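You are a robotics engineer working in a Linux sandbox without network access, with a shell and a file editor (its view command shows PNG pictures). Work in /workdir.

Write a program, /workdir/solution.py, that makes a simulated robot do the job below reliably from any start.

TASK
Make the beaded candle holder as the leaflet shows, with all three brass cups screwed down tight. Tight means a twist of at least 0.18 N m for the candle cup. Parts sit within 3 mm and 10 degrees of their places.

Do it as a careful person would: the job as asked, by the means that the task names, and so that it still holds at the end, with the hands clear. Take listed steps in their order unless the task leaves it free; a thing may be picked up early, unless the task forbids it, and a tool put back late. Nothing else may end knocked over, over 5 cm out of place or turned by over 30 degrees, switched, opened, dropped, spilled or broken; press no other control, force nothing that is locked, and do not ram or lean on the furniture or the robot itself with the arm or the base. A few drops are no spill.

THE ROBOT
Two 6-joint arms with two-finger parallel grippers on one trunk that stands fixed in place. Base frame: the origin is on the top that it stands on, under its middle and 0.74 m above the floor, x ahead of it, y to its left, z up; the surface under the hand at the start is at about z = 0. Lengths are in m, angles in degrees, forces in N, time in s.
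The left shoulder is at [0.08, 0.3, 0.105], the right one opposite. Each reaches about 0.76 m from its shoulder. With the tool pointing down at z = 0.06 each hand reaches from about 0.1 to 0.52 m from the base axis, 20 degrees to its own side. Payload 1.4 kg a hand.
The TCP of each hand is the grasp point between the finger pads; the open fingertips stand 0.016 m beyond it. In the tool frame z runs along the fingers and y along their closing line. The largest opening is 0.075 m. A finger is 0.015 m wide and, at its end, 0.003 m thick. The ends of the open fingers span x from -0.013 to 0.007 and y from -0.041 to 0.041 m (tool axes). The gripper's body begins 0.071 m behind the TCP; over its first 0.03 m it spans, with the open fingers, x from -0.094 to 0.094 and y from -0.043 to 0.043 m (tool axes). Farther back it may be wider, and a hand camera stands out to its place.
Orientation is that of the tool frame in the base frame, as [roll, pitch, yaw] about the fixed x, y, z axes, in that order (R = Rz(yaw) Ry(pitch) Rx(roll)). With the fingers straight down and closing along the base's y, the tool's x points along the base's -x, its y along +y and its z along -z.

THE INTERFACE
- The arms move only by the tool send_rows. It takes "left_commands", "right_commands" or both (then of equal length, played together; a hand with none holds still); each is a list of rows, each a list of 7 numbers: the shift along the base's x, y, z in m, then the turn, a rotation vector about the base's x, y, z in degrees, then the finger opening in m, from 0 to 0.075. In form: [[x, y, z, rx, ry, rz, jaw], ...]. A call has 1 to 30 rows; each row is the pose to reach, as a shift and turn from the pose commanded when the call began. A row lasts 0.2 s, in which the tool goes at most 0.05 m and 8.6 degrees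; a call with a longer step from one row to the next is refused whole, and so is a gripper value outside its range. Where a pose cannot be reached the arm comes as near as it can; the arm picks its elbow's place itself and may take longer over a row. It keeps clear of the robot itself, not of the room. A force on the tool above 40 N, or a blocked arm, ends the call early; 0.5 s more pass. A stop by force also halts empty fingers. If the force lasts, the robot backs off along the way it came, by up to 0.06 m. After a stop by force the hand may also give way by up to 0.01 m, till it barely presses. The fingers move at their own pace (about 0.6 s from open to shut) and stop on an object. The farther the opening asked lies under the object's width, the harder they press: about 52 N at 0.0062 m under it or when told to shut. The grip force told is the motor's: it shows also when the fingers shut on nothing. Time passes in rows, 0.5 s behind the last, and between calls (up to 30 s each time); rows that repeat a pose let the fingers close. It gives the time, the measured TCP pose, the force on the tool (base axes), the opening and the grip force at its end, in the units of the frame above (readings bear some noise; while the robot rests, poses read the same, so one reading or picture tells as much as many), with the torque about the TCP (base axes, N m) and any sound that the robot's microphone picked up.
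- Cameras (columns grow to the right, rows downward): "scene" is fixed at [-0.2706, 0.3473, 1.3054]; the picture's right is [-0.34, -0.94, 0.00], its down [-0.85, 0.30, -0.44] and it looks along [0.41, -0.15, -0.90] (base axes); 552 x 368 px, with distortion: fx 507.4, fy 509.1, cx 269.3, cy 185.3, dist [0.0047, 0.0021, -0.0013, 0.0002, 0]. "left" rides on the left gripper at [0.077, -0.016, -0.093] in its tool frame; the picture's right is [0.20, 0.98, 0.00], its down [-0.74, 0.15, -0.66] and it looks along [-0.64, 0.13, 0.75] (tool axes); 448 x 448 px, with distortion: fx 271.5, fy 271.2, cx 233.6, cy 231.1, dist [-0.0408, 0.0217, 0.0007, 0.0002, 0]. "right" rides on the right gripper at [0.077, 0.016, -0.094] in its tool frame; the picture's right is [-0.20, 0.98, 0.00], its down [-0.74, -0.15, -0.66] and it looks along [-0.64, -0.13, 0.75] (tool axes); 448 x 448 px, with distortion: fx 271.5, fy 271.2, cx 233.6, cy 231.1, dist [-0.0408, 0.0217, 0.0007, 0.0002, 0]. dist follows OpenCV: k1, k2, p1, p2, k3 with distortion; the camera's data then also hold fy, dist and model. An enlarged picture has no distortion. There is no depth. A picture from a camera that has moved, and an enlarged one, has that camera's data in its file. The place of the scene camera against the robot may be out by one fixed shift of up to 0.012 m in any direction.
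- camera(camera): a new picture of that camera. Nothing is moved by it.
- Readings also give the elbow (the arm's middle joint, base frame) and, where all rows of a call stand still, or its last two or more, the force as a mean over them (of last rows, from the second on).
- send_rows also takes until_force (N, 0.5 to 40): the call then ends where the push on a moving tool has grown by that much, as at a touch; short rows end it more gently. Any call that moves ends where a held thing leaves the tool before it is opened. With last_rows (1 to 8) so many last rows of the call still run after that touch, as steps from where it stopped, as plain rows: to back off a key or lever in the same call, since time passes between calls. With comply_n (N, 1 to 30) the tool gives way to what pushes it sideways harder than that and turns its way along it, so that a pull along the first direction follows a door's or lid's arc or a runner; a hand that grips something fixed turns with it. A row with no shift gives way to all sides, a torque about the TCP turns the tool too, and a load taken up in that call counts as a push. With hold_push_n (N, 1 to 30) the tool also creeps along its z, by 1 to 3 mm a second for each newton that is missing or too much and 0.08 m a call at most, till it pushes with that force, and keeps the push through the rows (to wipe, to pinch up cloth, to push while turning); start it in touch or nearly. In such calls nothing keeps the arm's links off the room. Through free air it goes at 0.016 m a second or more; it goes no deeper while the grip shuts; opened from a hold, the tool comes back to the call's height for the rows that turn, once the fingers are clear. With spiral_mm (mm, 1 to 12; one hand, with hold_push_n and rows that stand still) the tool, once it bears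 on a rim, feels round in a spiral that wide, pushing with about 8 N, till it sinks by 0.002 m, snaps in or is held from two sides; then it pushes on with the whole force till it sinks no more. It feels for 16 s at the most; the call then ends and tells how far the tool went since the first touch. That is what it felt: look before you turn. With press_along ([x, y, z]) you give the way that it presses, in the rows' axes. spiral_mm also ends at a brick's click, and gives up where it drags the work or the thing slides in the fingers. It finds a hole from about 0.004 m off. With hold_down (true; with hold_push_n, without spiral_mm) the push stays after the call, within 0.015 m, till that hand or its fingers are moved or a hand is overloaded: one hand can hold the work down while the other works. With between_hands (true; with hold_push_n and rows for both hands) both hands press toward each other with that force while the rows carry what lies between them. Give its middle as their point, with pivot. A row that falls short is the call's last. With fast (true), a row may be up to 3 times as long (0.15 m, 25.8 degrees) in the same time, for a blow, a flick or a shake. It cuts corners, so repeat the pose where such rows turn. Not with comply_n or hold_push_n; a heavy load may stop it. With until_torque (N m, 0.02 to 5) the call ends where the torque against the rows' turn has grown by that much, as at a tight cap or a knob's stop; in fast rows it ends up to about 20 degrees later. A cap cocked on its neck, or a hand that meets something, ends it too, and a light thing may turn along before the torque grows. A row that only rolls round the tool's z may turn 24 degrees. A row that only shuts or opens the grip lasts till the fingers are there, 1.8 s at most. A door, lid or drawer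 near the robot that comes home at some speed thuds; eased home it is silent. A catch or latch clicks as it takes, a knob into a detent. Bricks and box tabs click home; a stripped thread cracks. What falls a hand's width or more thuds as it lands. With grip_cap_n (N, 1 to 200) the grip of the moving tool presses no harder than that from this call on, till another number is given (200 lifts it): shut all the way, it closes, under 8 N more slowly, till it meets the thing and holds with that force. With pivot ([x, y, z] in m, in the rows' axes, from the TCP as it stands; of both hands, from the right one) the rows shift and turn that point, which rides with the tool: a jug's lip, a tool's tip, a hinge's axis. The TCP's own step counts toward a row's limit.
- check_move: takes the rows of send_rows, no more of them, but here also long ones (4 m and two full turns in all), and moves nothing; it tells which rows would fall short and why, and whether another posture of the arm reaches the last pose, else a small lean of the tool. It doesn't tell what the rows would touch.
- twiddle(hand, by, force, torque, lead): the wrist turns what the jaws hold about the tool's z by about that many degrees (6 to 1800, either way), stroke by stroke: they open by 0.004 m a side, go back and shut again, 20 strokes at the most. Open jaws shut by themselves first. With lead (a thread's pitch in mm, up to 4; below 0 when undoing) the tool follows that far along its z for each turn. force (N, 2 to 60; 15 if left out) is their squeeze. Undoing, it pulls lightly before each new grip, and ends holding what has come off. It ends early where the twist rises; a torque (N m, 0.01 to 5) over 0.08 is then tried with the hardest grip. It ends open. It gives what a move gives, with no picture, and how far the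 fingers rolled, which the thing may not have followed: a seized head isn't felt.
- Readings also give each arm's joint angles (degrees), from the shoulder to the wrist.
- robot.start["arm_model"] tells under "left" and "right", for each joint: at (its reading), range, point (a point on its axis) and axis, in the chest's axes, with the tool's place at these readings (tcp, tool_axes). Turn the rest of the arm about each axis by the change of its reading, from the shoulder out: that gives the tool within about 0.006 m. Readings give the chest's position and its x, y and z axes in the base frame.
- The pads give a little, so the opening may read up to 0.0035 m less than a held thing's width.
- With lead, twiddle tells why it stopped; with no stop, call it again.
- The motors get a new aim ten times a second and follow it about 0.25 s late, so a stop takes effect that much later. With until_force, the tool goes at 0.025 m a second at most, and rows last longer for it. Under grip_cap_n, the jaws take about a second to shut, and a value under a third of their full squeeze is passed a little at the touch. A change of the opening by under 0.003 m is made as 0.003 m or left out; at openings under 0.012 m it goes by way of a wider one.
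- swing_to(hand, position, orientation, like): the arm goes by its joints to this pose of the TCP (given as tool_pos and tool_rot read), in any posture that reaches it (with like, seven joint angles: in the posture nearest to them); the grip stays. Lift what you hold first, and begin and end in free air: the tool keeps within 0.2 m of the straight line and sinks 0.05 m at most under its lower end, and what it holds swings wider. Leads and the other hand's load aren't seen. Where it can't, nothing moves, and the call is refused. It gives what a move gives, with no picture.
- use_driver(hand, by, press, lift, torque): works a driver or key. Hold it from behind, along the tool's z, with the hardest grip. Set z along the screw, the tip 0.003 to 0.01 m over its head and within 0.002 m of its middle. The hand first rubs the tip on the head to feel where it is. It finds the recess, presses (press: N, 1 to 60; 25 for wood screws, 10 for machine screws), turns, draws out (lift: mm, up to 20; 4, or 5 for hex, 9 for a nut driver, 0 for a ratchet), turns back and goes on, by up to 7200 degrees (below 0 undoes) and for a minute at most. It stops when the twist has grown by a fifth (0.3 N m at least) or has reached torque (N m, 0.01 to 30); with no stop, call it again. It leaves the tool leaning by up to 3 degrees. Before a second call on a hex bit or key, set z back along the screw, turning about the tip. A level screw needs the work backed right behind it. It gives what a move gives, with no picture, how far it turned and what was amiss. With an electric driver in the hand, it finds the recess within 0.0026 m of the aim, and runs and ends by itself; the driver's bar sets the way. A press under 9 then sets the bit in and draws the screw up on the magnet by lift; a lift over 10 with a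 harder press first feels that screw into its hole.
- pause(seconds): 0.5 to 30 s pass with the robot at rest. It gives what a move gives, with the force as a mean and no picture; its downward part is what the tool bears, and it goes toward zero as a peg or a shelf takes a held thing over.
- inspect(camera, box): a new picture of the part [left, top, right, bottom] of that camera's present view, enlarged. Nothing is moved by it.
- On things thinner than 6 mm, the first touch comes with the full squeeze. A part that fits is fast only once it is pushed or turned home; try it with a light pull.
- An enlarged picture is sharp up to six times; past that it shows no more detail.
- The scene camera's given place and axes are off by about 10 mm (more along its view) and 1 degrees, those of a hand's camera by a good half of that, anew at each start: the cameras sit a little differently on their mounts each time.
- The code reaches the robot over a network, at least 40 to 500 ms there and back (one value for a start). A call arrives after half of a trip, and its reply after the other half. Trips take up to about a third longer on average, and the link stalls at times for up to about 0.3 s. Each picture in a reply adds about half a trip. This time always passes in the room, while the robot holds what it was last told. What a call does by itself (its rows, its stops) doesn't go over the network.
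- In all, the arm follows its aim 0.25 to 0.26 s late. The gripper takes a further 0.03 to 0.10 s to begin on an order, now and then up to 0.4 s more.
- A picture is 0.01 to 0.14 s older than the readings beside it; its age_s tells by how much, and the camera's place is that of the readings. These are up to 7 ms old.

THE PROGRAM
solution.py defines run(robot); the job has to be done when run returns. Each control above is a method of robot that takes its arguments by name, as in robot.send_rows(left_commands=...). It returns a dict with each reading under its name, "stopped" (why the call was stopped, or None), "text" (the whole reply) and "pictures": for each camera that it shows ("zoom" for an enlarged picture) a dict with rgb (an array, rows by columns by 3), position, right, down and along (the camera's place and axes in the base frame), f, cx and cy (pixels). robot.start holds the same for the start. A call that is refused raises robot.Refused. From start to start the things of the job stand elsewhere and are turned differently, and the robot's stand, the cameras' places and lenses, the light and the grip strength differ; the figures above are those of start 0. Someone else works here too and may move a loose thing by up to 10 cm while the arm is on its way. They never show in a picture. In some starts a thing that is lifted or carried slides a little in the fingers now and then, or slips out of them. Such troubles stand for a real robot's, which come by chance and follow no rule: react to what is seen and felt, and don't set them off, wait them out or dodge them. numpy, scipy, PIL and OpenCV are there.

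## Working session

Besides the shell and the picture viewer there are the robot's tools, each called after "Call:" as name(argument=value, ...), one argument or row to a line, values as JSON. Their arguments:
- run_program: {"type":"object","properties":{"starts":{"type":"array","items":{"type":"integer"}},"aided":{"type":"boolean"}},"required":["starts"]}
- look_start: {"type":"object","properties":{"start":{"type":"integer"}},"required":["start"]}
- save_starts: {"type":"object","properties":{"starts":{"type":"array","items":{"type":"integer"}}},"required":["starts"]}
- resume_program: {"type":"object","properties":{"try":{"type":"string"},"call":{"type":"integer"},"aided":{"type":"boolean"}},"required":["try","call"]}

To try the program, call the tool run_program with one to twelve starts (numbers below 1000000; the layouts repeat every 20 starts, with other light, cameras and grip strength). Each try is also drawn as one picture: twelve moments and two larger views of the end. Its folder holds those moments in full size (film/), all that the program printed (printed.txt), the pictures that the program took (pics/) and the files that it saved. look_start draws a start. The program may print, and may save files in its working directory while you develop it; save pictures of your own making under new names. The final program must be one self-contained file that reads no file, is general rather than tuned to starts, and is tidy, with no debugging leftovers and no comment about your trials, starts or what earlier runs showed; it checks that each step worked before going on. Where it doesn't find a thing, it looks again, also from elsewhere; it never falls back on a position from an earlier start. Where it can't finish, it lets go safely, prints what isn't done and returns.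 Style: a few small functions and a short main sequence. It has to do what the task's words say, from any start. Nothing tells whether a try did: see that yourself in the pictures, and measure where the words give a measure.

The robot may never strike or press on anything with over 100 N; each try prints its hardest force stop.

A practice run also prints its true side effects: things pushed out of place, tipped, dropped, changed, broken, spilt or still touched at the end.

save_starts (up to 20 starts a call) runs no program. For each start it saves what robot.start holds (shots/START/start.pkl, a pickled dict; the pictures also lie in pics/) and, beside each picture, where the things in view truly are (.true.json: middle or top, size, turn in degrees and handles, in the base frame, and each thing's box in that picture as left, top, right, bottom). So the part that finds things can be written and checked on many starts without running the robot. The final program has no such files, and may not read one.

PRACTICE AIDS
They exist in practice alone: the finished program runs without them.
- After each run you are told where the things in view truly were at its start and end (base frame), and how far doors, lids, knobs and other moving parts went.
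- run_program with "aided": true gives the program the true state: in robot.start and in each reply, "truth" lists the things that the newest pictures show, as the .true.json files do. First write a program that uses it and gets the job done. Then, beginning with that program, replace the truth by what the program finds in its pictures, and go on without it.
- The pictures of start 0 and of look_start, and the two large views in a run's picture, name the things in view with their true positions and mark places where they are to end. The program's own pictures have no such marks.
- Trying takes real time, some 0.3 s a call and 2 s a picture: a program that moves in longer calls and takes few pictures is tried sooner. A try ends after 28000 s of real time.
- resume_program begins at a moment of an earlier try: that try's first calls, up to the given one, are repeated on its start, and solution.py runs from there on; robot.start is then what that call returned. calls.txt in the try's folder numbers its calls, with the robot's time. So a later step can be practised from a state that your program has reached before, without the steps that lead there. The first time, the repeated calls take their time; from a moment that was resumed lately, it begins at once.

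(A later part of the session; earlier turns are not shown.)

```bash
cd /workdir; sed -n 850,1320p dev/final_v7.py
```

```text
    def ground(self, points):
        """Height of the foot, the board or the table under points."""
        foot, board = (np.asarray(points)[..., :2] @ pose[:2, :2] - pose[:2, 3] @ pose[:2, :2]
                       for pose in (self.foot, self.board))
        return np.where(beyond(foot, FOOT_HALF) < 0, FOOT_TOP, BOARD_TOP * (beyond(board, BOARD_HALF) < 0))

    def stack_top(self, rod):
        return FOOT_TOP + sum(kind.height for kind in self.stacks[rod])

    def bare_rods(self):
        return rod_points([self.stack_top(rod) for rod in range(len(RODS))])

    def stacked(self):
        """The parts on the rods, with their poses on the foot."""
        return [Part(kind, shift([x, y, FOOT_TOP + sum(k.height for k in stack[:n]) + kind.height / 2]))
                for (x, y, _), stack in zip(RODS, self.stacks) for n, kind in enumerate(stack)]

    def posts(self, ignore):
        """Upright cylinders round what stands on the table: x, y, radius and height."""
        rows = [(0, 0, 0.05, 2)] + [(*arm.base()[:2, 3], 0.045, 0.12) for arm in self.arms]
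        rows += [(*part.pose[:2, 3], part.kind.bulk, part.pose[2, 3] + part.kind.bulk)
                 for part in self.loose if part not in ignore]
        for rod, tip in enumerate(apply(self.foot, RODS)):
            rows.append((*tip[:2], ROD_RADIUS, tip[2]))
            if rod not in ignore and self.stacks[rod]:
                rows.append((*tip[:2], CUP.radius, self.stack_top(rod)))
        return np.array(rows)

    def distance(self, points, ignore=()):
        """How far points are at least from what stands on the table, but for some parts or stacks."""
        posts = self.posts(ignore)
        aside = np.linalg.norm(points[:, None, :2] - posts[:, :2], axis=2) - posts[:, 2]
        to_posts = np.maximum(aside, points[:, 2:] - posts[:, 3]).min(1)
        to_foot = beyond(apply(inverse(self.foot), points), [*FOOT_HALF, FOOT_TOP])
        to_plates = beyond(abs(points) - SHOULDER["left"], [0.045, 0.105, 0.025])
        x, y, z = apply(inverse(self.leaflet), points).T
        to_leaflet = np.max([0.8 * (LEAFLET_SLOPE * z - x) - 0.005, abs(y) - LEAFLET_HALF - 0.005, z - 0.27], axis=0)
        x, y, z = (points - self.board[:3, 3]).T
        to_care_kit = np.max([0.8 * (LEAFLET_SLOPE * z - x), y + 0.485, z - 0.27], axis=0)
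        return np.min([to_posts, to_foot, to_plates, to_leaflet, to_care_kit], axis=0)

    def in_the_open(self, place):
        """Whether a loose part could lie at a place on the ground."""
        return self.distance(place[None] + Z * 0.008, self.loose)[0] > 0.006 and place[1] > self.board[1, 3] - 0.48

    def clearance(self, arm, q, hand, ignore=()):
        """The arm's least distances from the things and from the ground, with the given spheres as its hand
        and the other arm at rest."""
        (upper, forearm), other = arm_links(arm, q), self.other(arm)
        hand = np.column_stack([apply(arm.pose_at(q), hand[:, :3]), hand[:, 3]])
        spheres = np.vstack([hand, forearm])
        centres, radii = spheres[:, :3], spheres[:, 3]
        to_other_arm = room_between(spheres, np.vstack(arm_links(other, REST[other.hand]))) - ARM_BERTH
        to_things = np.minimum(self.distance(centres, ignore), SIDE[arm.hand] * centres[:, 1] + 0.24) - radii
        to_ground = np.minimum(centres[:, 2], beyond(apply(inverse(self.board), centres), [*BOARD_HALF, BOARD_TOP]))
        return min(to_things.min(), room_between(hand, upper), to_other_arm), (to_ground - radii).min()


def raised(arm, q, reach=0.44):
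    """A posture high over the one given, no farther out than reach."""
    out = arm.pose_at(q)[:2, 3] - arm.base()[:2, 3]
    for lean in range(14, 50, 3):
        high = polar(q[0], np.clip(np.linalg.norm(out), 0.2, reach), TRAVEL_HEIGHT, lean)
        if joint_room(high) > 1:
            break
    return np.array([q[0], *high[1:4], q[4] / 2, q[5]])


def routes(arm, start, end):
    """Lists of postures through which an arm can go from one posture to another, the simplest first."""
    def level_with(q, other):
        return arm.joints_for(arm.eased(shift(Z * (arm.pose_at(other) - arm.pose_at(q))[2, 3]) @ arm.pose_at(q)))

    up, down = raised(arm, start), raised(arm, end)
    near, far = raised(arm, start, 0.2), raised(arm, end, 0.2)
    ahead = np.array([0.7, 1, 1, 1, 1, 0.7])
    for vias in ([], [level_with(end, start)], [level_with(start, end)], [up], [down], [up, down], [near, far],
                 [up, near, far, down], [near * ahead, far * ahead], [up * ahead, down * ahead],
                 [up * ahead, near * ahead, far * ahead, down * ahead]):
        if all(joint_room(q) >= 0.5 for q in vias):
            yield [start, *vias, end]


def free_way(bench, arm, goal):
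    """Postures along the simplest way to a pose that keeps well clear of everything."""
    def room(q):
        return min(bench.clearance(arm, q, hand))

    start, end = arm.joints(), arm.joints_for(goal)
    if joint_room(end) < -2:
        raise Trouble("a pose is out of reach")
    tip = [*arm.load.pose[:3, 3], arm.load.kind.bulk] if arm.load else [0, 0, 0.012, 0.01]
    hand = np.vstack([hand_spheres(arm, arm.opening()), tip])
    needed, ways = min(0.025, room(start), room(end)) - 0.003, []
    for stops in routes(arm, start, end):
        postures = [q for a, b in zip(stops, stops[1:]) for q in arm.arc(a, b)]
        ways.append((min(map(room, postures)), -len(stops), postures))
        if ways[-1][0] >= needed:
            return postures
    if max(way[0] for way in ways) < 0.005:
        raise Trouble("there is no free way")
    return max(ways, key=lambda way: way[:2])[2]


def travel(bench, arm, goal):
    """Takes a hand through free air to a pose, with the other hand out of the way."""
    other = bench.other(arm)
    if gap(other.pose(), other.rest()) > 0.04:
        other.go(free_way(bench, other, other.rest()))
    arm.go(free_way(bench, arm, goal))


# ---------------------------------------------------------------- finding things

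GROUND_COLOURS = np.array([[(-0.045, -0.06, 0), (0.07, 0.07, 0.25)], [(-0.2, 0.01, -0.05), (0.1, 0.07, 0.3)]])


def colour_code(view):
    """For each pixel, logarithms of red to green, of green to blue and of its brightness to the table's."""
    red, green, blue = np.moveaxis(np.log(view.colours() + 8), -1, 0)
    light, pixels = (red + green + blue) / 3, view.project(np.insert(PLAN[30:200:8, 80:480:8], 2, 0, axis=-1))
    table = sample(light, pixels)[sample(view.open_sight(), pixels) > 0.99]
    return np.dstack([red - green, green - blue, light - np.median(table if len(table) else light)])


def likeness(view):
    """For each pixel, how likely it shows each kind of part."""
    colours, code = np.array([kind.colour for kind in KINDS] + list(GROUND_COLOURS)), colour_code(view)
    odds = np.exp(-0.5 * (((code[:, :, None] - colours[:, 0]) / colours[:, 1]) ** 2).sum(-1))
    return np.float32(odds / (odds.sum(-1, keepdims=True) + 0.02))[..., :len(KINDS)]


def spot_leaflet(bench, views):
    """Where the leaflet's white lower edge stands behind the board."""
    def pattern(grid):
        x, y = grid[..., 0], abs(grid[..., 1]) - LEAFLET_HALF
        strip = (x > 0.002) & (x < 0.02)
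        return strip & (y < 0), (x > -0.016) & (x < -0.002) & (y < 0), strip & (y > 0.004) & (y < 0.04)

    white = from_above(views, 0.004, lambda view: np.clip(colour_code(view)[..., 2] / 0.2 - 0.5, -1, 1))
    behind = apply(bench.board, X * 0.17)
    score, place = best_place(white, pattern, range(-6, 7, 2), behind, 0.12)
    return level_pose(place if score > 0.3 else [*behind[:2], 0])


def cover(view, mask, points):
    """Clears those pixels of a mask that show the convex body round some points."""
    ahead = points[apply(inverse(view.camera()), points)[:, 2] > 0.02]
    if len(ahead):
        cv2.fillConvexPoly(mask, cv2.convexHull(view.project(ahead).astype(np.int32)), 0)


def table_sight(bench, view):
    """Mask of the pixels that show neither the hand, nor the leaflet, nor the rods with what is on them."""
    sheet = [(z * LEAFLET_SLOPE - 0.003, y, z) for y in np.linspace(-0.215, 0.215, 12) for z in np.linspace(0, 0.27, 8)]
    mask = view.open_sight(0.004)
    cover(view, mask, apply(bench.leaflet, sheet))
    for rod, tip in enumerate(apply(bench.foot, RODS)):
        cover(view, mask, tip + rings([(0.005, FOOT_TOP - tip[2]), (0.005, 0.002)], 8))
        if bench.stacks[rod]:
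            cover(view, mask, tip + rings([(0.023, FOOT_TOP - tip[2]), (0.023, bench.stack_top(rod) - tip[2])], 8))
    return mask


def spot_parts(bench, views):
    """Patches that have the colour and size of a part: their clearness, kind and place, the clearest first."""
    ground, found = bench.ground(PLAN), []
    plan = from_above(views, ground + 0.015, likeness, lambda view: table_sight(bench, view))
    for kind, layer in zip(KINDS, np.moveaxis(plan, -1, 0)):
        layer = blur(layer.copy(), 0.45 * kind.radius / CELL) - blur(layer.copy(), 1.5 * kind.radius / CELL)
        peaks = (layer == cv2.dilate(layer, np.ones((17, 17)))) & (layer > 0.15)
        found += [(layer[i, j], kind, np.array([*PLAN[i, j], ground[i, j]])) for i, j in np.argwhere(peaks)]
    found = [entry for entry in sorted(found, key=lambda entry: -entry[0]) if bench.in_the_open(entry[2])]
    return [entry for n, entry in enumerate(found)
            if all(np.linalg.norm(entry[2] - other[2]) > 0.022 for other in found[:n])]


# ---------------------------------------------------------------- looking round

# Swing, reach, height and lean of the hand for pictures that cover the table; the last shows a plain stretch.
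LOOKOUTS = {"left": [(swing, 0.2, 0.24, 21) for swing in (45, 10, -25, -55)]
            + [(swing, 0.15, 0.165, 3) for swing in (-70, -35, 0, 35, 70)],
            "right": [(swing, 0.2, 0.24, 21) for swing in (10, 40, 65)]
            + [(swing, 0.15, 0.165, 3) for swing in (70, 40, 10)]}
SITE_SPREAD = np.array([0.004, 0.004, 0.003, 0.5, 0.5, 1.5])


def sweep(arm, posture):
    """Moves between postures that are above everything on the table."""
    arm.go(arm.arc(arm.joints(), posture))


def look_from(arm, postures):
    views = []
    for posture in postures:
        sweep(arm, posture)
        views.append(arm.look())
    return views


def lookouts(arm, spread):
    return [polar(swing * spread, *rest) for swing, *rest in LOOKOUTS[arm.hand]]


def rise(arm):
    """Lifts the hand straight off the table, then draws it in."""
    out = arm.pose()[:3, 3] - arm.base()[:3, 3]
    arm.glide(arm.pose_at(polar(bearing(out), np.clip(np.hypot(*out[:2]) - 0.01, 0.2, 0.38), 0.2, 22)))
    sweep(arm, np.append(bearing(out), REST[arm.hand][1:]))


def postures_facing(arm, spot):
    """Varied postures from which the hand's camera sees a spot on the table."""
    out = spot - SHOULDER[arm.hand]
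    for swing, back, height, twist in ((0, 0.09, 0.21, 0), (-32, 0.05, 0.22, 0), (32, 0.05, 0.22, 0),
                                       (15, 0.14, 0.19, -20), (-15, 0.14, 0.19, 20), (0, 0.03, 0.24, 15)):
        reach = np.clip(np.hypot(*out[:2]) - back, 0.17, 0.36)
        place = apply(arm.base() @ turn(Z * np.clip(bearing(out) + swing, -62, 62)), [reach, 0, height])
        heading = bearing(spot - place + unit(out) * 0.1) + twist
        for lean in range(8, 45, 3):
            q = arm.joints_for(shift(place) @ attitude(heading, lean))
            if joint_room(q) > 2 and abs(q[0]) < 68 and SIDE[arm.hand] * place[1] > -0.12:
                yield q
                break


def list_parts(bench, views):
    """Notes the loose parts: of each kind, as many of the clearest patches as are not on the rods yet."""
    bench.loose, wanted = [], [kind for kind, _ in ORDER]
    for kind in sum(bench.stacks, []):
        wanted.remove(kind)
    for clearness, kind, place in spot_parts(bench, views):
        if kind in wanted and clearness > 0.2:
            wanted.remove(kind)
            bench.loose.append(Part(kind, shift(place + Z * kind.height / 2)))


def survey(bench):
    """Looks all over the table with both hands, calibrates them and notes where everything is."""
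    views, tips, spread = [], [], next(bench.lookouts)
    for arm in bench.arms:
        arm.error = np.zeros(17)
        rise(arm)
    for arm in bench.arms:
        views += look_from(arm, lookouts(arm, spread))
        arm.gains = colour_gains([view for view in views if view.arm is arm])
        tips += fingertip_marks(arm)
        foot = find_foot([view for view in views if view.arm is bench.arms[0]])
        views += look_from(arm, postures_facing(arm, np.array([*foot[:2], FOOT_TOP])))
        sweep(arm, REST[arm.hand])
    bench.foot, bench.board = calibrate(bench.arms, views, tips)
    for arm in bench.arms:
        if share_of_rods([view for view in views if view.arm is arm], bench.foot, rod_points()) < 0.6:
            raise Trouble(f"the {arm.hand} hand's pictures of the rods do not agree")
    bench.leaflet = spot_leaflet(bench, views)
    list_parts(bench, views)


def site_marks(bench, sight, pose, reach):
    """Finds, within a reach in pixels, the rods, the parts on them and what these leave to be seen of the foot."""
    view, mask = sight.view, sight.view.open_sight()
    found = [rod_marks(view, pose, bench.bare_rods(), reach)]
    for part in sorted(bench.stacked(), key=lambda part: gap(pose @ part.pose, view.camera())):
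        if abs(view.project(apply(pose, part.pose[:3, 3])) - view.middle).max() < view.middle.max() * 1.1:
            seen = inverse(view.tool()) @ pose @ part.pose
            found.append(sight.marks(part.kind, seen, 0.6 * reach / sight.scale(seen)).within(mask))
            found[-1].points = apply(part.pose, found[-1].points)
            cover(view, mask, apply(pose @ part.pose, part.kind.points * 1.15))
    return found + [foot_marks(view, pose, reach).within(mask)]


def fit_site(bench, views, rod):
    """The foot's pose as it appears to one hand near a rod."""
    def moved(values):
        return bench.foot @ shift(middle + values[:3]) @ turn(values[3:]) @ shift(-middle)

    def misfit(values):
        pose, cameras = moved(values), {view: view.camera() for view in views}
        return np.concatenate([found.misfit(pose, cameras[found.view]) for found in marks])

    values, middle, sights = np.zeros(6), RODS[rod] * [1, 1, 0.5], [Sight(view) for view in views]
    for tolerance, reach in ((8, 14), (4, 7), (2, 3), (1.5, 2.5)):
        marks = [found for sight in sights for found in site_marks(bench, sight, moved(values), reach)]
        values = robust_fit(misfit, np.zeros(6), SITE_SPREAD, tolerance, begin=values, steps=3)
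    site, agreeing = moved(values), (abs(misfit(values)) < 0.7).sum()
    if agreeing < 25 * len(views) or share_of_rods(views, site, bench.bare_rods()) < 0.4:
        raise Trouble("the foot is not where it was")
    return site


def look_round(bench):
    """Looks all over the table again and notes where the foot is now. Returns the pictures."""
    views, facing, spread = [], [], next(bench.lookouts)
    for arm in bench.arms:
        travel(bench, arm, arm.rest())
        views += look_from(arm, lookouts(arm, spread))
        facing += look_from(arm, list(postures_facing(arm, bench.foot[:3, 3] + Z * FOOT_TOP))[:3])
        sweep(arm, REST[arm.hand])
    place = find_foot(views + facing, bearing(bench.foot[:3, 0]) + np.arange(-24, 25, 3))
    bench.foot = level_pose(place)
    site = fit_site(bench, facing, MIDDLE)
    bench.foot = level_pose([*site[:2, 3], bearing(site[:3, 0])])
    return views + facing


# ---------------------------------------------------------------- choosing grasps

HOVER, OVER_TIP, JAW_ROOM = 0.05, 0.006, 0.014
ROD_LEANS = (25, 30, 35, 40, 20)  # of the fingers to a part's axis, for putting it on a rod
DETOUR_LEANS = (15, 0, 30, -10, -20, 40, -30, 50, -40, 60, -50, 70, -60, 80, -70)
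GROUND_LEANS = (-20, 38)  # the least and the most with which the hand can stand a part down
EASY_REACH = 0.23  # at this distance from the arm's base the hand can lean both ways
TWISTS = np.arange(-60, 61, 10)


def merit(bench, arm, poses, hand, ignore=()):
    """1 where the arm has ample room at all these poses, 0 or less where it has too little."""
    postures = [arm.joints_for(pose) for pose in poses]
    worst = min(1, (min(map(joint_room, postures)) - 1) / 8)
    for q in postures:
        if worst > 0:
            to_things, to_ground = bench.clearance(arm, q, hand, ignore)
            worst = min(worst, (to_things - 0.002) / 0.012, (to_ground + 0.0005) / 0.0015)
    return worst


def best_of(choices):
    """The choice whose first entry is highest, or None where that is not above zero."""
    return max((choice for choice in choices if choice and choice[0] > 0), key=lambda choice: choice[0], default=None)


def outward(arm, point):
    """Bearing of a point from the arm's base."""
    return bearing(point - arm.base()[:3, 3])


def twist_of(arm, pose):
    """How far the hand is turned from pointing away from the arm's base."""
    return angle_between(np.cross(pose[:3, 1], Z), (pose - arm.base())[:3, 3] * [1, 1, 0])


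def lean_of(load):
    """The fingers' lean to the axis of a held part."""
    return np.degrees(np.arctan2(-load.pose[0, 2], -load.pose[2, 2]))


def alike(a, b, distance=0.02):
    return gap(a, b) < distance and np.linalg.norm(rotation_vector(a @ inverse(b))) < 25


def square_grasps(part, lean):
    """The opening and the tool's poses for gripping a part across its axis, the fingers at a lean to it."""
    ends = [part.pose] + [part.pose @ turn(X * 180)] * (part.kind is not CUP)
    return part.kind.grip_width + JAW_ROOM, [end @ turn(Z * heading) @ part.kind.grip(lean)
                                             for end in ends for heading in range(0, 360, 10)]


def rough_grasps(part, lean):
    """The same for gripping it as if it were a ball."""
    return 2 * part.kind.bulk + 0.01, [shift(part.pose[:3, 3]) @ attitude(heading, lean) @ shift(Z * -back)
                                       for back in (0.008, 0.0115) for heading in range(0, 360, 10)]


class Grasp:
    def __init__(self, arm, jaw, pose):
        self.arm, self.jaw, self.pose = arm, jaw, pose


def best_grasp(bench, part, arm, jaw, poses):
    """The merit of the best of some grasps of a part, and that grasp."""
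    def ease_of(pose):
        ease = 1 - twist_of(arm, pose) / 300 - abs(pose[2, 1]) - abs(pose[:3, 1] @ part.pose[:3, 2]) / 2
        return ease * 0.6 ** sum(alike(pose, old) for old in bench.tried)

    hand, best = hand_spheres(arm, jaw), (0, None)
    poses = [pose for pose in poses if abs(pose[2, 1]) < 0.26 and pose[2, 2] < -0.6]
    for pose in sorted(poses, key=ease_of, reverse=True):
        if ease_of(pose) > best[0]:
            room = merit(bench, arm, [pose, shift(Z * 0.02) @ pose, shift(Z * HOVER) @ pose], hand, [part])
            best = best_of([best, (room * ease_of(pose), Grasp(arm, jaw, pose))]) or best
    return best


def on_rod(foot, rod, height, heading, back=0):
    """Pose of a part whose middle is at a height over a rod's tip, or drawn back from there."""
    return foot @ shift(RODS[rod] + Z * height) @ turn(Z * heading) @ shift(X * -back)


def seat_height(bench, rod, kind):
    """Height over a rod's tip of the middle of the next part in its place."""
    return bench.stack_top(rod) + kind.height / 2 - RODS[rod, 2]


def waiting(foot, rod, kind, heading):
    """Pose of a part that is held a little before and above a rod, where the camera sees both."""
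    return on_rod(foot, rod, kind.height / 2 + 0.02, heading, 0.03) @ turn(Y * -8)


def best_headings(bench, arm, rod, load):
    """The merit, and the least and greatest heading, for putting a held part on a rod. A cup needs a wide range."""
    kind, hand, grip = load.kind, hand_spheres(arm, load.kind.grip_width + JAW_ROOM), inverse(load.pose)
    headings = outward(arm, apply(bench.foot, RODS[rod])) + TWISTS
    heights = kind.height / 2 + OVER_TIP + 0.005, max(seat_height(bench, rod, kind), -0.025)
    rooms = [merit(bench, arm, [on_rod(bench.foot, rod, height, heading) @ grip for height in heights], hand, [rod])
             for heading in headings]
    choices = []
    for first, last in itertools.combinations_with_replacement(range(len(headings)), 2):
        if (kind is CUP) == (last > first) and (first + last) % 2 == 0:
            ease = min(rooms[first:last + 1]) * (1 - abs(TWISTS[first] + TWISTS[last]) / 600)
            choices.append((ease * ((last - first) / 12 if kind is CUP else 1), headings[first], headings[last]))
    for ease, first, last in sorted(choices, reverse=True):
        if ease > 0 and merit(bench, arm, [waiting(bench.foot, rod, kind, (first + last) / 2) @ grip], hand) > 0.1:
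            return ease, first, last
    return 0, None, None


def rod_options(bench, kind, rod):
    """The arms and leans with which a kind of part can be put on a rod: merit, arm, lean, the best first."""
    options = [(best_headings(bench, arm, rod, Part(kind, inverse(kind.grip(lean))))[0] * (1 - abs(lean - 26) / 100),
                arm, lean) for arm in bench.arms for lean in ROD_LEANS]
    options.sort(key=lambda option: -option[0])
    if options[0][0] <= 0:
        raise Trouble("the rod is out of reach")
    return [option for option in options if option[0] > 0.4 * options[0][0]]


def direct_plan(bench, part, options):
    """The merit of the best grasp from which a part can go straight to its rod, and that grasp; or None."""
    best = None
    for ease, arm, lean in options:
        if not best or ease > best[0]:
            room, grasp = best_grasp(bench, part, arm, *square_grasps(part, lean))
            best = best_of([best, (ease * room * (room > 0.2), grasp)])
    return best


def detour_plan(bench, part):
    """The same for a grasp from which it can be stood down somewhere else."""
    best, styles = None, ((square_grasps, 1), (rough_grasps, 0.2))
    for (grasps, worth), lean, arm in itertools.product(styles, DETOUR_LEANS, bench.arms):
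        ease = worth * (1 - abs(lean - 15) / 400 - abs(lean - np.clip(lean, *GROUND_LEANS)) / 70)
        if not best or ease > best[0]:
            room, grasp = best_grasp(bench, part, arm, *grasps(part, lean))
            best = best_of([best, (ease * room, grasp)])
    return best


def free_spots(bench, near):
    """Level places with nothing round them, those nearest to a point first."""
    spots = np.insert(PLAN[50:220:10, 90:450:10].reshape(-1, 2), 2, 0, axis=1)
    spots[:, 2] = bench.ground(spots)
    level = np.all([bench.ground(spots + aside) == spots[:, 2] for aside in rings([(0.028, 0)], 8)], axis=0)
    spots = spots[level & (bench.distance(spots + Z * 0.01) > 0.04)]
    return spots[np.linalg.norm(spots - near, axis=1).argsort()]


def standing_poses(bench, arm, lean):
    """Free spots, each with a pose of the tool at a lean that puts the held part down there."""
    hand = hand_spheres(arm, arm.opening() + JAW_ROOM)
    for spot in free_spots(bench, apply(arm.base() @ turn(Z * outward(arm, arm.pose()[:3, 3])), X * EASY_REACH)):
        for twist in (0, 30, -30, 60, -60):
            pose = attitude(outward(arm, spot) + twist, lean)
            pose[:3, 3] = spot - [*(pose @ arm.load.pose)[:2, 3], apply(pose, arm.load.points())[:, 2].min()]
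            if merit(bench, arm, [shift(Z * 0.004) @ pose, shift(Z * HOVER) @ pose], hand) > 0.7:
                yield spot, pose
                break


def standing_plan(bench, arm, options):
    """The tool's pose for standing the held part down, if possible where it can be taken straight to its rod."""
    kind, choices = arm.load.kind, []
```

```bash
cd /workdir; sed -n 1320,1780p dev/final_v7.py
```

```text
    kind, choices = arm.load.kind, []
    for lean in np.linspace(np.clip(lean_of(arm.load), *GROUND_LEANS), DETOUR_LEANS[0], 8):
        for spot, pose in standing_poses(bench, arm, lean):
            onward = direct_plan(bench, Part(kind, shift(spot + Z * kind.height / 2)), options)
            choices.append((0.01 + (onward[0] / options[0][0] if onward else 0), pose))
            if choices[-1][0] > 0.7 or not options:
                break
        if choices:
            return best_of(choices)[1]
    raise Trouble("there is no free spot within reach")


# ---------------------------------------------------------------- picking up and standing down

GRIP_FORCE = 32
EMPTY = 0.011  # fingers that shut farther than this hold no part
CLEAR_SHARE = 0.66  # of a part's edges must show for it to count as seen
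FREE_SPREAD = np.array([0.005, 0.005, 0.005, 15, 15])


def find_part(arm, kind, point, span, turns):
    """Takes a close look at a point. Returns the pose of a part of that kind there, or None."""
    tool = arm.pose()
    sight = Sight(arm.close_up(apply(inverse(tool), point), 2 * (kind.bulk + span) + 0.012))
    pose, share = sight.search(kind, [inverse(tool) @ shift(point) @ way for way in turns], span, FREE_SPREAD)
    return tool @ pose if share > CLEAR_SHARE else None


def locate(bench, arm, part):
    """Updates a loose part's pose from close by. Returns how much too high this arm places it."""
    pose = find_part(arm, part.kind, part.pose[:3, 3], 0.016, all_turns(part.kind))
    if pose is not None:
        points = Part(part.kind, pose).points()
        too_high = (points[:, 2] - bench.ground(points)).min()
        if abs(too_high) < 0.02:
            too_high = np.clip(too_high, -0.002, 0.006)
            part.pose = shift(Z * -too_high) @ pose
            return too_high
    raise Trouble(f"the {part.kind.name} is not where it was")


def check_grip(arm):
    if not EMPTY < arm.opening() < 2 * arm.load.kind.bulk + 0.003:
        raise Trouble(f"the {arm.load.kind.name} is not in the fingers")


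def held_across(arm):
    return abs(arm.opening() + 0.002 - arm.load.kind.grip_width) < 0.005


def look_at_load(arm):
    """Measures how the held part sits in the fingers."""
    check_grip(arm)
    kind, before = arm.load.kind, arm.load.pose
    sight = Sight(arm.close_up(before[:3, 3], 2 * kind.bulk + 0.025))
    guesses = [before @ turn([x, y, 0]) for x in (0, -12, 12) for y in (0, -12, 12, -24, 24)]
    pose, share = sight.search(kind, guesses, 0.009, np.array([0.002, 0.002, 0.002, 10, 10]))
    if share < CLEAR_SHARE:
        pose, share = sight.search(kind, [before @ way for way in all_turns(kind)], 0.012, FREE_SPREAD)
    if share < CLEAR_SHARE:
        raise Trouble(f"the {kind.name} is not clearly seen in the fingers")
    if kind is not CUP and pose[:3, 2] @ [-0.3, 0, -1] < 0:
        pose = pose @ turn(X * 180)
    arm.load = Part(kind, pose @ turn(Z * (bearing(pose[1, :3]) - 90)))


def let_go(arm):
    arm.set_jaw(min(max(arm.opening(), arm.load.kind.grip_width) + JAW_ROOM, WIDE))
    arm.load = None


def grasp_plan(bench, part, options):
    """The best grasp for picking a part up, or None."""
    plan = direct_plan(bench, part, options) or detour_plan(bench, part)
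    return plan and plan[1]


def hover(bench, part, grasp):
    """Brings the open hand over a grasp and looks at the part. Returns how much too high this arm places it."""
    grasp.arm.set_jaw(grasp.jaw)
    travel(bench, grasp.arm, shift(Z * HOVER) @ grasp.pose)
    return locate(bench, grasp.arm, part)


def pick_up(bench, part, options):
    """Goes over a part, looks, and lifts it with the best grasp. Returns the arm."""
    first = grasp_plan(bench, part, options) or grasp_plan(bench, Part(part.kind, shift(Z * 0.05) @ part.pose), options)
    grasp = first
    try:
        if first:
            too_high = hover(bench, part, first)
            grasp = grasp_plan(bench, part, options)
        if not grasp:
            raise Trouble(f"the {part.kind.name} cannot be grasped")
        if (grasp.arm, grasp.jaw) != (first.arm, first.jaw) or not alike(first.pose, grasp.pose):
            before, too_high = part.pose, hover(bench, part, grasp)
            grasp.pose = shift((part.pose - before)[:3, 3]) @ grasp.pose
        take(bench, grasp.arm, part, grasp.pose, too_high)
        return grasp.arm
    finally:
        bench.tried += [(grasp or first).pose] if first else []


def take(bench, arm, part, grasp, too_high):
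    held, grasp = inverse(grasp) @ part.pose, shift(Z * too_high) @ grasp
    arm.glide(shift(Z * 0.03) @ grasp)
    arm.settle(shift(Z * 0.03) @ grasp, 0.0015)
    for _ in range(2):
        arm.glide(shift(Z * 0.003) @ grasp, 0.007)
        if (arm.pose() - grasp)[2, 3] < 0.01:
            break
    else:
        raise Trouble("something is in the way of the fingers")
    arm.settle(shift(Z * 0.003) @ grasp, 0.001, 2)
    arm.lower(grasp)
    arm.set_jaw(0, GRIP_FORCE)
    bench.loose.remove(part)
    arm.load = Part(part.kind, held)
    check_grip(arm)
    arm.lift(HOVER)
    look_at_load(arm)


def stand_down(bench, arm, options):
    """Stands the held part on a free spot, as nearly upright as the grasp allows."""
    pose, kind = standing_plan(bench, arm, options), arm.load.kind
    travel(bench, arm, shift(Z * HOVER) @ pose)
    check_grip(arm)
    arm.glide(shift(Z * 0.012) @ pose, 0.008)
    arm.settle(shift(Z * 0.012) @ pose, 0.001, 2)
    arm.lower(shift(Z * 0.0015) @ pose)
    place = (arm.pose() @ arm.load.pose)[:3, 3]
    let_go(arm)
    arm.lift(HOVER)
    bench.loose.append(Part(kind, shift([*place[:2], bench.ground(place) + kind.height / 2])))
    return bench.loose[-1]


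def fetch(bench, kind, rod):
    """Gets a part of a kind into a hand that can put it on a rod, by way of the table if need be."""
    options = rod_options(bench, kind, rod)
    parts = [part for part in bench.loose if part.kind is kind]
    if not parts:
        raise Trouble(f"no {kind.name} is to be seen")
    part = max(parts, key=lambda part: (direct_plan(bench, part, options) or [0])[0]
               - gap(part.pose, bench.foot @ shift(RODS[rod] * 5)) / 2)
    for _ in range(4):
        arm = pick_up(bench, part, options)
        if fit_for_rod(bench, arm, rod):
            return arm
        part = stand_down(bench, arm, options)
    raise Trouble(f"no good grasp of the {kind.name} was found")


def fit_for_rod(bench, arm, rod):
    """Whether the held part can go on a rod as it sits in the fingers."""
    return held_across(arm) and 10 < lean_of(arm.load) < 48 and abs(arm.load.pose[1, 2]) < 0.3 \
        and best_headings(bench, arm, rod, arm.load)[0] > 0.08


# ---------------------------------------------------------------- putting parts on the rods

# Aims ahead of a rod and beside it, try after try. The soft arm gives way outward as it pushes down.
AIMS = np.array([(-0.3, 0), (1.5, 0), (-2.3, 0), (-0.5, 2), (-0.5, -2), (-4.3, 0), (3.3, 0)]) / 1000
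PICTURE_MARGIN = 45  # pixels that a part needs between its middle and the picture's edge
CUP_AIM_SLOPE = np.array([-0.00012, 0])  # a cup's aim moves by this for each degree that the fingers lean more


def stand_by(bench, arm, rod, load):
    """Brings the hand before a rod. Returns its heading and a picture from there."""
    ease, least, most = best_headings(bench, arm, rod, load)
    if ease <= 0:
        raise Trouble("the rod is out of reach")
    travel(bench, arm, waiting(bench.foot, rod, load.kind, (least + most) / 2) @ inverse(load.pose))
    return (least + most) / 2, arm.look()


def hole_at(arm, site, rod):
    """Where the lower end of the held part's hole is, from a rod's tip."""
    return apply(inverse(site) @ arm.pose() @ arm.load.pose, Z * -arm.load.kind.height / 2) - RODS[rod]


def align(bench, arm, rod, heading, view, aside):
    """Brings the held part just over a rod's tip. Returns the foot's pose as seen from there."""
    def goal(site, over):
        return on_rod(site, rod, arm.load.kind.height / 2 + over, heading) @ shift([*aside, 0]) @ inverse(arm.load.pose)

    first = fit_site(bench, [view], rod)
    arm.glide(goal(first, OVER_TIP + 0.004), 0.008)
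    arm.settle(goal(first, OVER_TIP), 0.001, 2)
    site = fit_site(bench, [view, arm.look()], rod)
    look_at_load(arm)
    arm.settle(goal(site, 0.0045), 0.0006, 4)
    return site


def push_on(arm, site, rod, depth, enough):
    """Lowers the held part's hole to a depth under a rod's tip. Where it is held up, it is pushed on in small
    circles, for its chamfer to find the tip. Then the push is eased."""
    pressed = 0
    for radius in (0, 0.002):
        start, way = arm.pose(), depth + hole_at(arm, site, rod)[2]
        if way > depth - enough - 0.001:
            turns = np.linspace(0, 4 * np.pi, 17 if radius else 8)[1:]
            path = [[radius * (np.cos(a) - 1), radius * np.sin(a), -way * a / turns[-1]] for a in turns] + [Z * -way]
            ahead = turn(Z * (bearing(start[:3, 1]) - 90))
            arm.play([arm.joints_for(shift(apply(ahead, step)) @ start) for step in path], until_force=25)
            pressed += way - (start - arm.pose())[2, 3]
    if pressed > 0.005:
        arm.lift(pressed - 0.004)


def put_on(bench, arm, rod):
    """Sets the held part's hole onto a rod. Returns the foot's pose as seen from there."""
    depth, enough = (0.008, 0.003) if arm.load.kind is CUP else (0.01, 0.0055)
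    for aside in AIMS:
        heading, view = stand_by(bench, arm, rod, arm.load)
        look_at_load(arm)
        if not fit_for_rod(bench, arm, rod):
            break
        if arm.load.kind is CUP:
            aside = aside + CUP_AIM_SLOPE * (lean_of(arm.load) - ROD_LEANS[0])
        site = align(bench, arm, rod, heading, view, aside)
        upright = arm.load.pose[:3, 2]
        push_on(arm, site, rod, depth, enough)
        look_at_load(arm)
        hole = hole_at(arm, site, rod)
        if hole[2] < -enough and np.hypot(*hole[:2]) < 0.005 and angle_between(upright, arm.load.pose[:3, 2]) < 14:
            return site
        arm.lift(0.03)
        look_at_load(arm)
    raise Trouble(f"the {arm.load.kind.name} does not go onto the rod")


def slide_down(bench, arm, rod):
    """Takes a bead that is on a rod down in stages, as far as the hand can go or till it is held up."""
    kind, start, drop = arm.load.kind, arm.pose(), 0
    to_seat = (start @ arm.load.pose)[2, 3] - bench.stack_top(rod) - kind.height / 2 - 0.003
    hand = hand_spheres(arm, kind.grip_width + JAW_ROOM)
    for further in np.linspace(0, max(to_seat, 0), 25):
        if merit(bench, arm, [shift(Z * -further) @ start], hand, [rod]) < 0.15:
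            break
        drop = further
    for further in np.linspace(0, drop, int(drop / 0.02) + 2)[1:]:
        stage = shift(Z * -further) @ start
        arm.lower(stage, 0.004)
        if gap(arm.pose(), stage) > 0.007:
            break


def views_of_seat(bench, arm, kind, rod, lean):
    """Pictures from up to three sides of a rod, each from so far back that it shows the next part's place."""
    _, least, most = best_headings(bench, arm, rod, Part(kind, inverse(kind.grip(lean))))
    seat, view = apply(bench.foot, RODS[rod] + Z * seat_height(bench, rod, kind)), arm.wide_view
    for aside, leaning in ((0, 0), (25, 5), (-25, 5)):
        near = waiting(bench.foot, rod, kind, (least + most) / 2 + aside) @ turn(Y * -leaning)
        for pose in (near @ shift(X * -back) @ kind.grip(lean) for back in np.arange(0, 0.13, 0.015)):
            in_view = view.project(seat, pose @ view.mount())[1] > PICTURE_MARGIN
            if in_view and merit(bench, arm, [pose], hand_spheres(arm, arm.jaw)) > 0:
                travel(bench, arm, pose)
                yield arm.look()
                break


def find_on_rod(bench, kind, rod):
    """Looks for a part on top of a rod's stack.
    Returns the arm, its lean, the foot's pose and the part's height over its place, or None."""
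    _, arm, lean = min(rod_options(bench, kind, rod), key=lambda option: gap(option[1].pose(), bench.foot) // 0.35)
    arm.set_jaw(0.06)
    for view in views_of_seat(bench, arm, kind, rod, lean):
        site = fit_site(bench, [view], rod)
        seat = on_rod(site, rod, seat_height(bench, rod, kind), 0)
        pose = find_part(arm, kind, seat[:3, 3], 0.008, [np.eye(4)])
        if pose is not None and np.hypot(*(pose - seat)[:2, 3]) < 0.006 and -0.005 < (pose - seat)[2, 3] < 0.008:
            return arm, lean, site, (pose - seat)[2, 3]


# ---------------------------------------------------------------- screwing

CUP_CAUGHT, CUP_SEATED = 0.013, 0.009  # heights of a cup's middle over the tip at the thread's two ends
TURN_FORCE, TIGHTENING_FORCES = 24, (55, 65, 75)
SEATED_TORQUE = 0.13
TIGHT_TORQUES = {4: 0.29, 2: 0.42}  # as a mean of so many readings, which are noisy


class Strokes:
    """A hand that turns the cup on a rod clockwise, from its first to its last heading and again."""

    def __init__(self, bench, arm, rod, site):
        self.arm, self.rod, self.site, self.turned = arm, rod, site, 0
        _, self.last, self.first = best_headings(bench, arm, rod, arm.load)
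        if self.first is None:
            raise Trouble("there is no room to turn the cup")

    def heading(self):
        return self.last + (bearing((self.arm.pose() @ self.arm.load.pose)[:3, 1]) - self.last + 30) % 360 - 120

    def pose(self, heading):
        height = max(CUP_CAUGHT - self.turned / 360e3, CUP_SEATED)
        return on_rod(self.site, self.rod, height, heading) @ inverse(self.arm.load.pose)

    def swing(self, end, **options):
        start = self.heading()
        headings = [*np.linspace(start, end, int(abs(end - start) / 6) + 2)[1:], end]
        return self.arm.play([self.arm.joints_for(self.pose(heading)) for heading in headings], **options)

    def square_up(self):
        """Makes the next grips square, and so high that the fingertips stay clear of the cup's dish."""
        load = self.arm.load
        load.pose = shift(Y * load.pose[1, 3]) @ inverse(shift(Z * 0.002) @ CUP.grip(lean_of(load)))

    def go_back(self):
        self.arm.set_jaw(CUP.grip_width + 0.01)
        self.swing(self.first)
        self.arm.settle(self.pose(self.first), 0.001, 2)

    def regrip(self, force):
        self.go_back()
        self.arm.set_jaw(0, force)
        if not held_across(self.arm):
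            raise Trouble("the cup is not between the fingers")

    def stroke(self):
        """Tells whether the stroke met resistance."""
        start, stopped = self.heading(), self.swing(self.last, until_torque=SEATED_TORQUE)
        self.turned += start - self.heading()
        return bool(stopped)

    def twists(self, steps, friction=np.inf):
        """Turns on in small steps, at most till the cup is tight. Gives the twist read after each."""
        found = []
        while len(found) < steps and not tight(found, friction):
            axis = shift((self.arm.pose() @ self.arm.load.pose)[:3, 3])
            self.arm.glide(axis @ turn(Z * -3.5) @ inverse(axis) @ self.arm.pose())
            found.append(self.arm.reply[self.arm.hand + "_moment"][2])
        return found


def tight(twists, friction):
    return any(len(twists) >= count and np.mean(twists[-count:]) - friction > least
               for count, least in TIGHT_TORQUES.items())


def screw_down(bench, arm, rod, site):
    """Turns the held cup down its thread and tightens it."""
    strokes, forces = Strokes(bench, arm, rod, site), list(TIGHTENING_FORCES)
    seated = strokes.stroke()
    strokes.square_up()
    strokes.go_back()
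    friction = np.median(strokes.twists(7))
    for _ in range(50):
        if seated or strokes.turned > 1700:
            strokes.regrip(forces[0])
            twists = strokes.twists(15, friction)
            if tight(twists, friction):
                return
            seated = np.mean(twists[-6:]) - friction > SEATED_TORQUE
            forces = forces[1:] if seated else forces
        if not forces or strokes.turned > 2400:
            break
        if not seated:
            strokes.regrip(TURN_FORCE)
            seated = strokes.stroke()
    raise Trouble("the cup does not get tight")


def grip_on_rod(arm, lean, site, rod, height):
    """Takes hold again of a cup that is on a rod at a height over its place."""
    grasp = on_rod(site, rod, CUP_SEATED + height, bearing(arm.pose()[:3, 1]) - 90) @ CUP.grip(lean)
    arm.glide(shift(Z * 0.03) @ grasp, 0.008)
    arm.glide(grasp, 0.005)
    arm.settle(grasp, 0.001)
    arm.set_jaw(0, TURN_FORCE)
    arm.load = Part(CUP, inverse(CUP.grip(lean)))


# ---------------------------------------------------------------- the job

ATTEMPTS = 10
MISHAPS = (Trouble, ValueError, cv2.error)  # the last two come of pictures or poses that make no sense


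def clear_hands(bench):
    """Lifts the hands out of the work and stands down what they still hold."""
    for arm in bench.arms:
        arm.lift(np.clip(0.21 - arm.pose()[2, 3], 0, 0.05))
        if arm.load and arm.opening() < EMPTY:
            let_go(arm)
        if arm.load:
            stand_down(bench, arm, [])


def finish(bench, arm, rod, site):
    """Takes a held part that is on a rod to its place. Whatever happens, the hand lets go and withdraws."""
    start = arm.pose()
    try:
        if arm.load.kind is CUP:
            screw_down(bench, arm, rod, site)
        else:
            slide_down(bench, arm, rod)
    finally:
        let_go(arm)
        arm.lift((start - arm.pose())[2, 3] + 0.028)


def add_part(bench, kind, rod, after_trouble):
    """Gets a part to its place and looks whether it is there. After trouble it begins by taking stock."""
    there = None
    if after_trouble:
        clear_hands(bench)
        list_parts(bench, look_round(bench))
        there = find_on_rod(bench, kind, rod)
    else:
        bench.tried = []
    if not there:
        arm = fetch(bench, kind, rod)
        finish(bench, arm, rod, put_on(bench, arm, rod))
    elif kind is CUP:
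        arm, lean, site, height = there
        grip_on_rod(arm, lean, site, rod, height)
        finish(bench, arm, rod, site)
    there = find_on_rod(bench, kind, rod)
    if not there or kind is CUP and there[-1] > 0.003:
        raise Trouble(f"the {kind.name} is not in its place")
    bench.stacks[rod].append(kind)


def park(bench):
    clear_hands(bench)
    for arm in bench.arms:
        travel(bench, arm, arm.rest())


def persist(step, attempts):
    """Repeats a step till it works, telling it whether it has failed before. Tells whether it worked."""
    for count in range(attempts):
        try:
            step(count > 0)
            return True
        except MISHAPS as trouble:
            print("Trouble:", trouble)
    return False


def run(robot):
    bench, to_do = Bench(robot), list(ORDER)
    if persist(lambda again: survey(bench), 3):
        while to_do and persist(lambda again: add_part(bench, *to_do[0], again), ATTEMPTS):
            to_do.pop(0)
        if not persist(lambda again: park(bench), 3):
            print("Not done: drawing the hands back")
    for kind, rod in to_do:
        print(f"Not done: the {kind.name} on the {('short', 'middle', 'long')[rod]} rod")
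```

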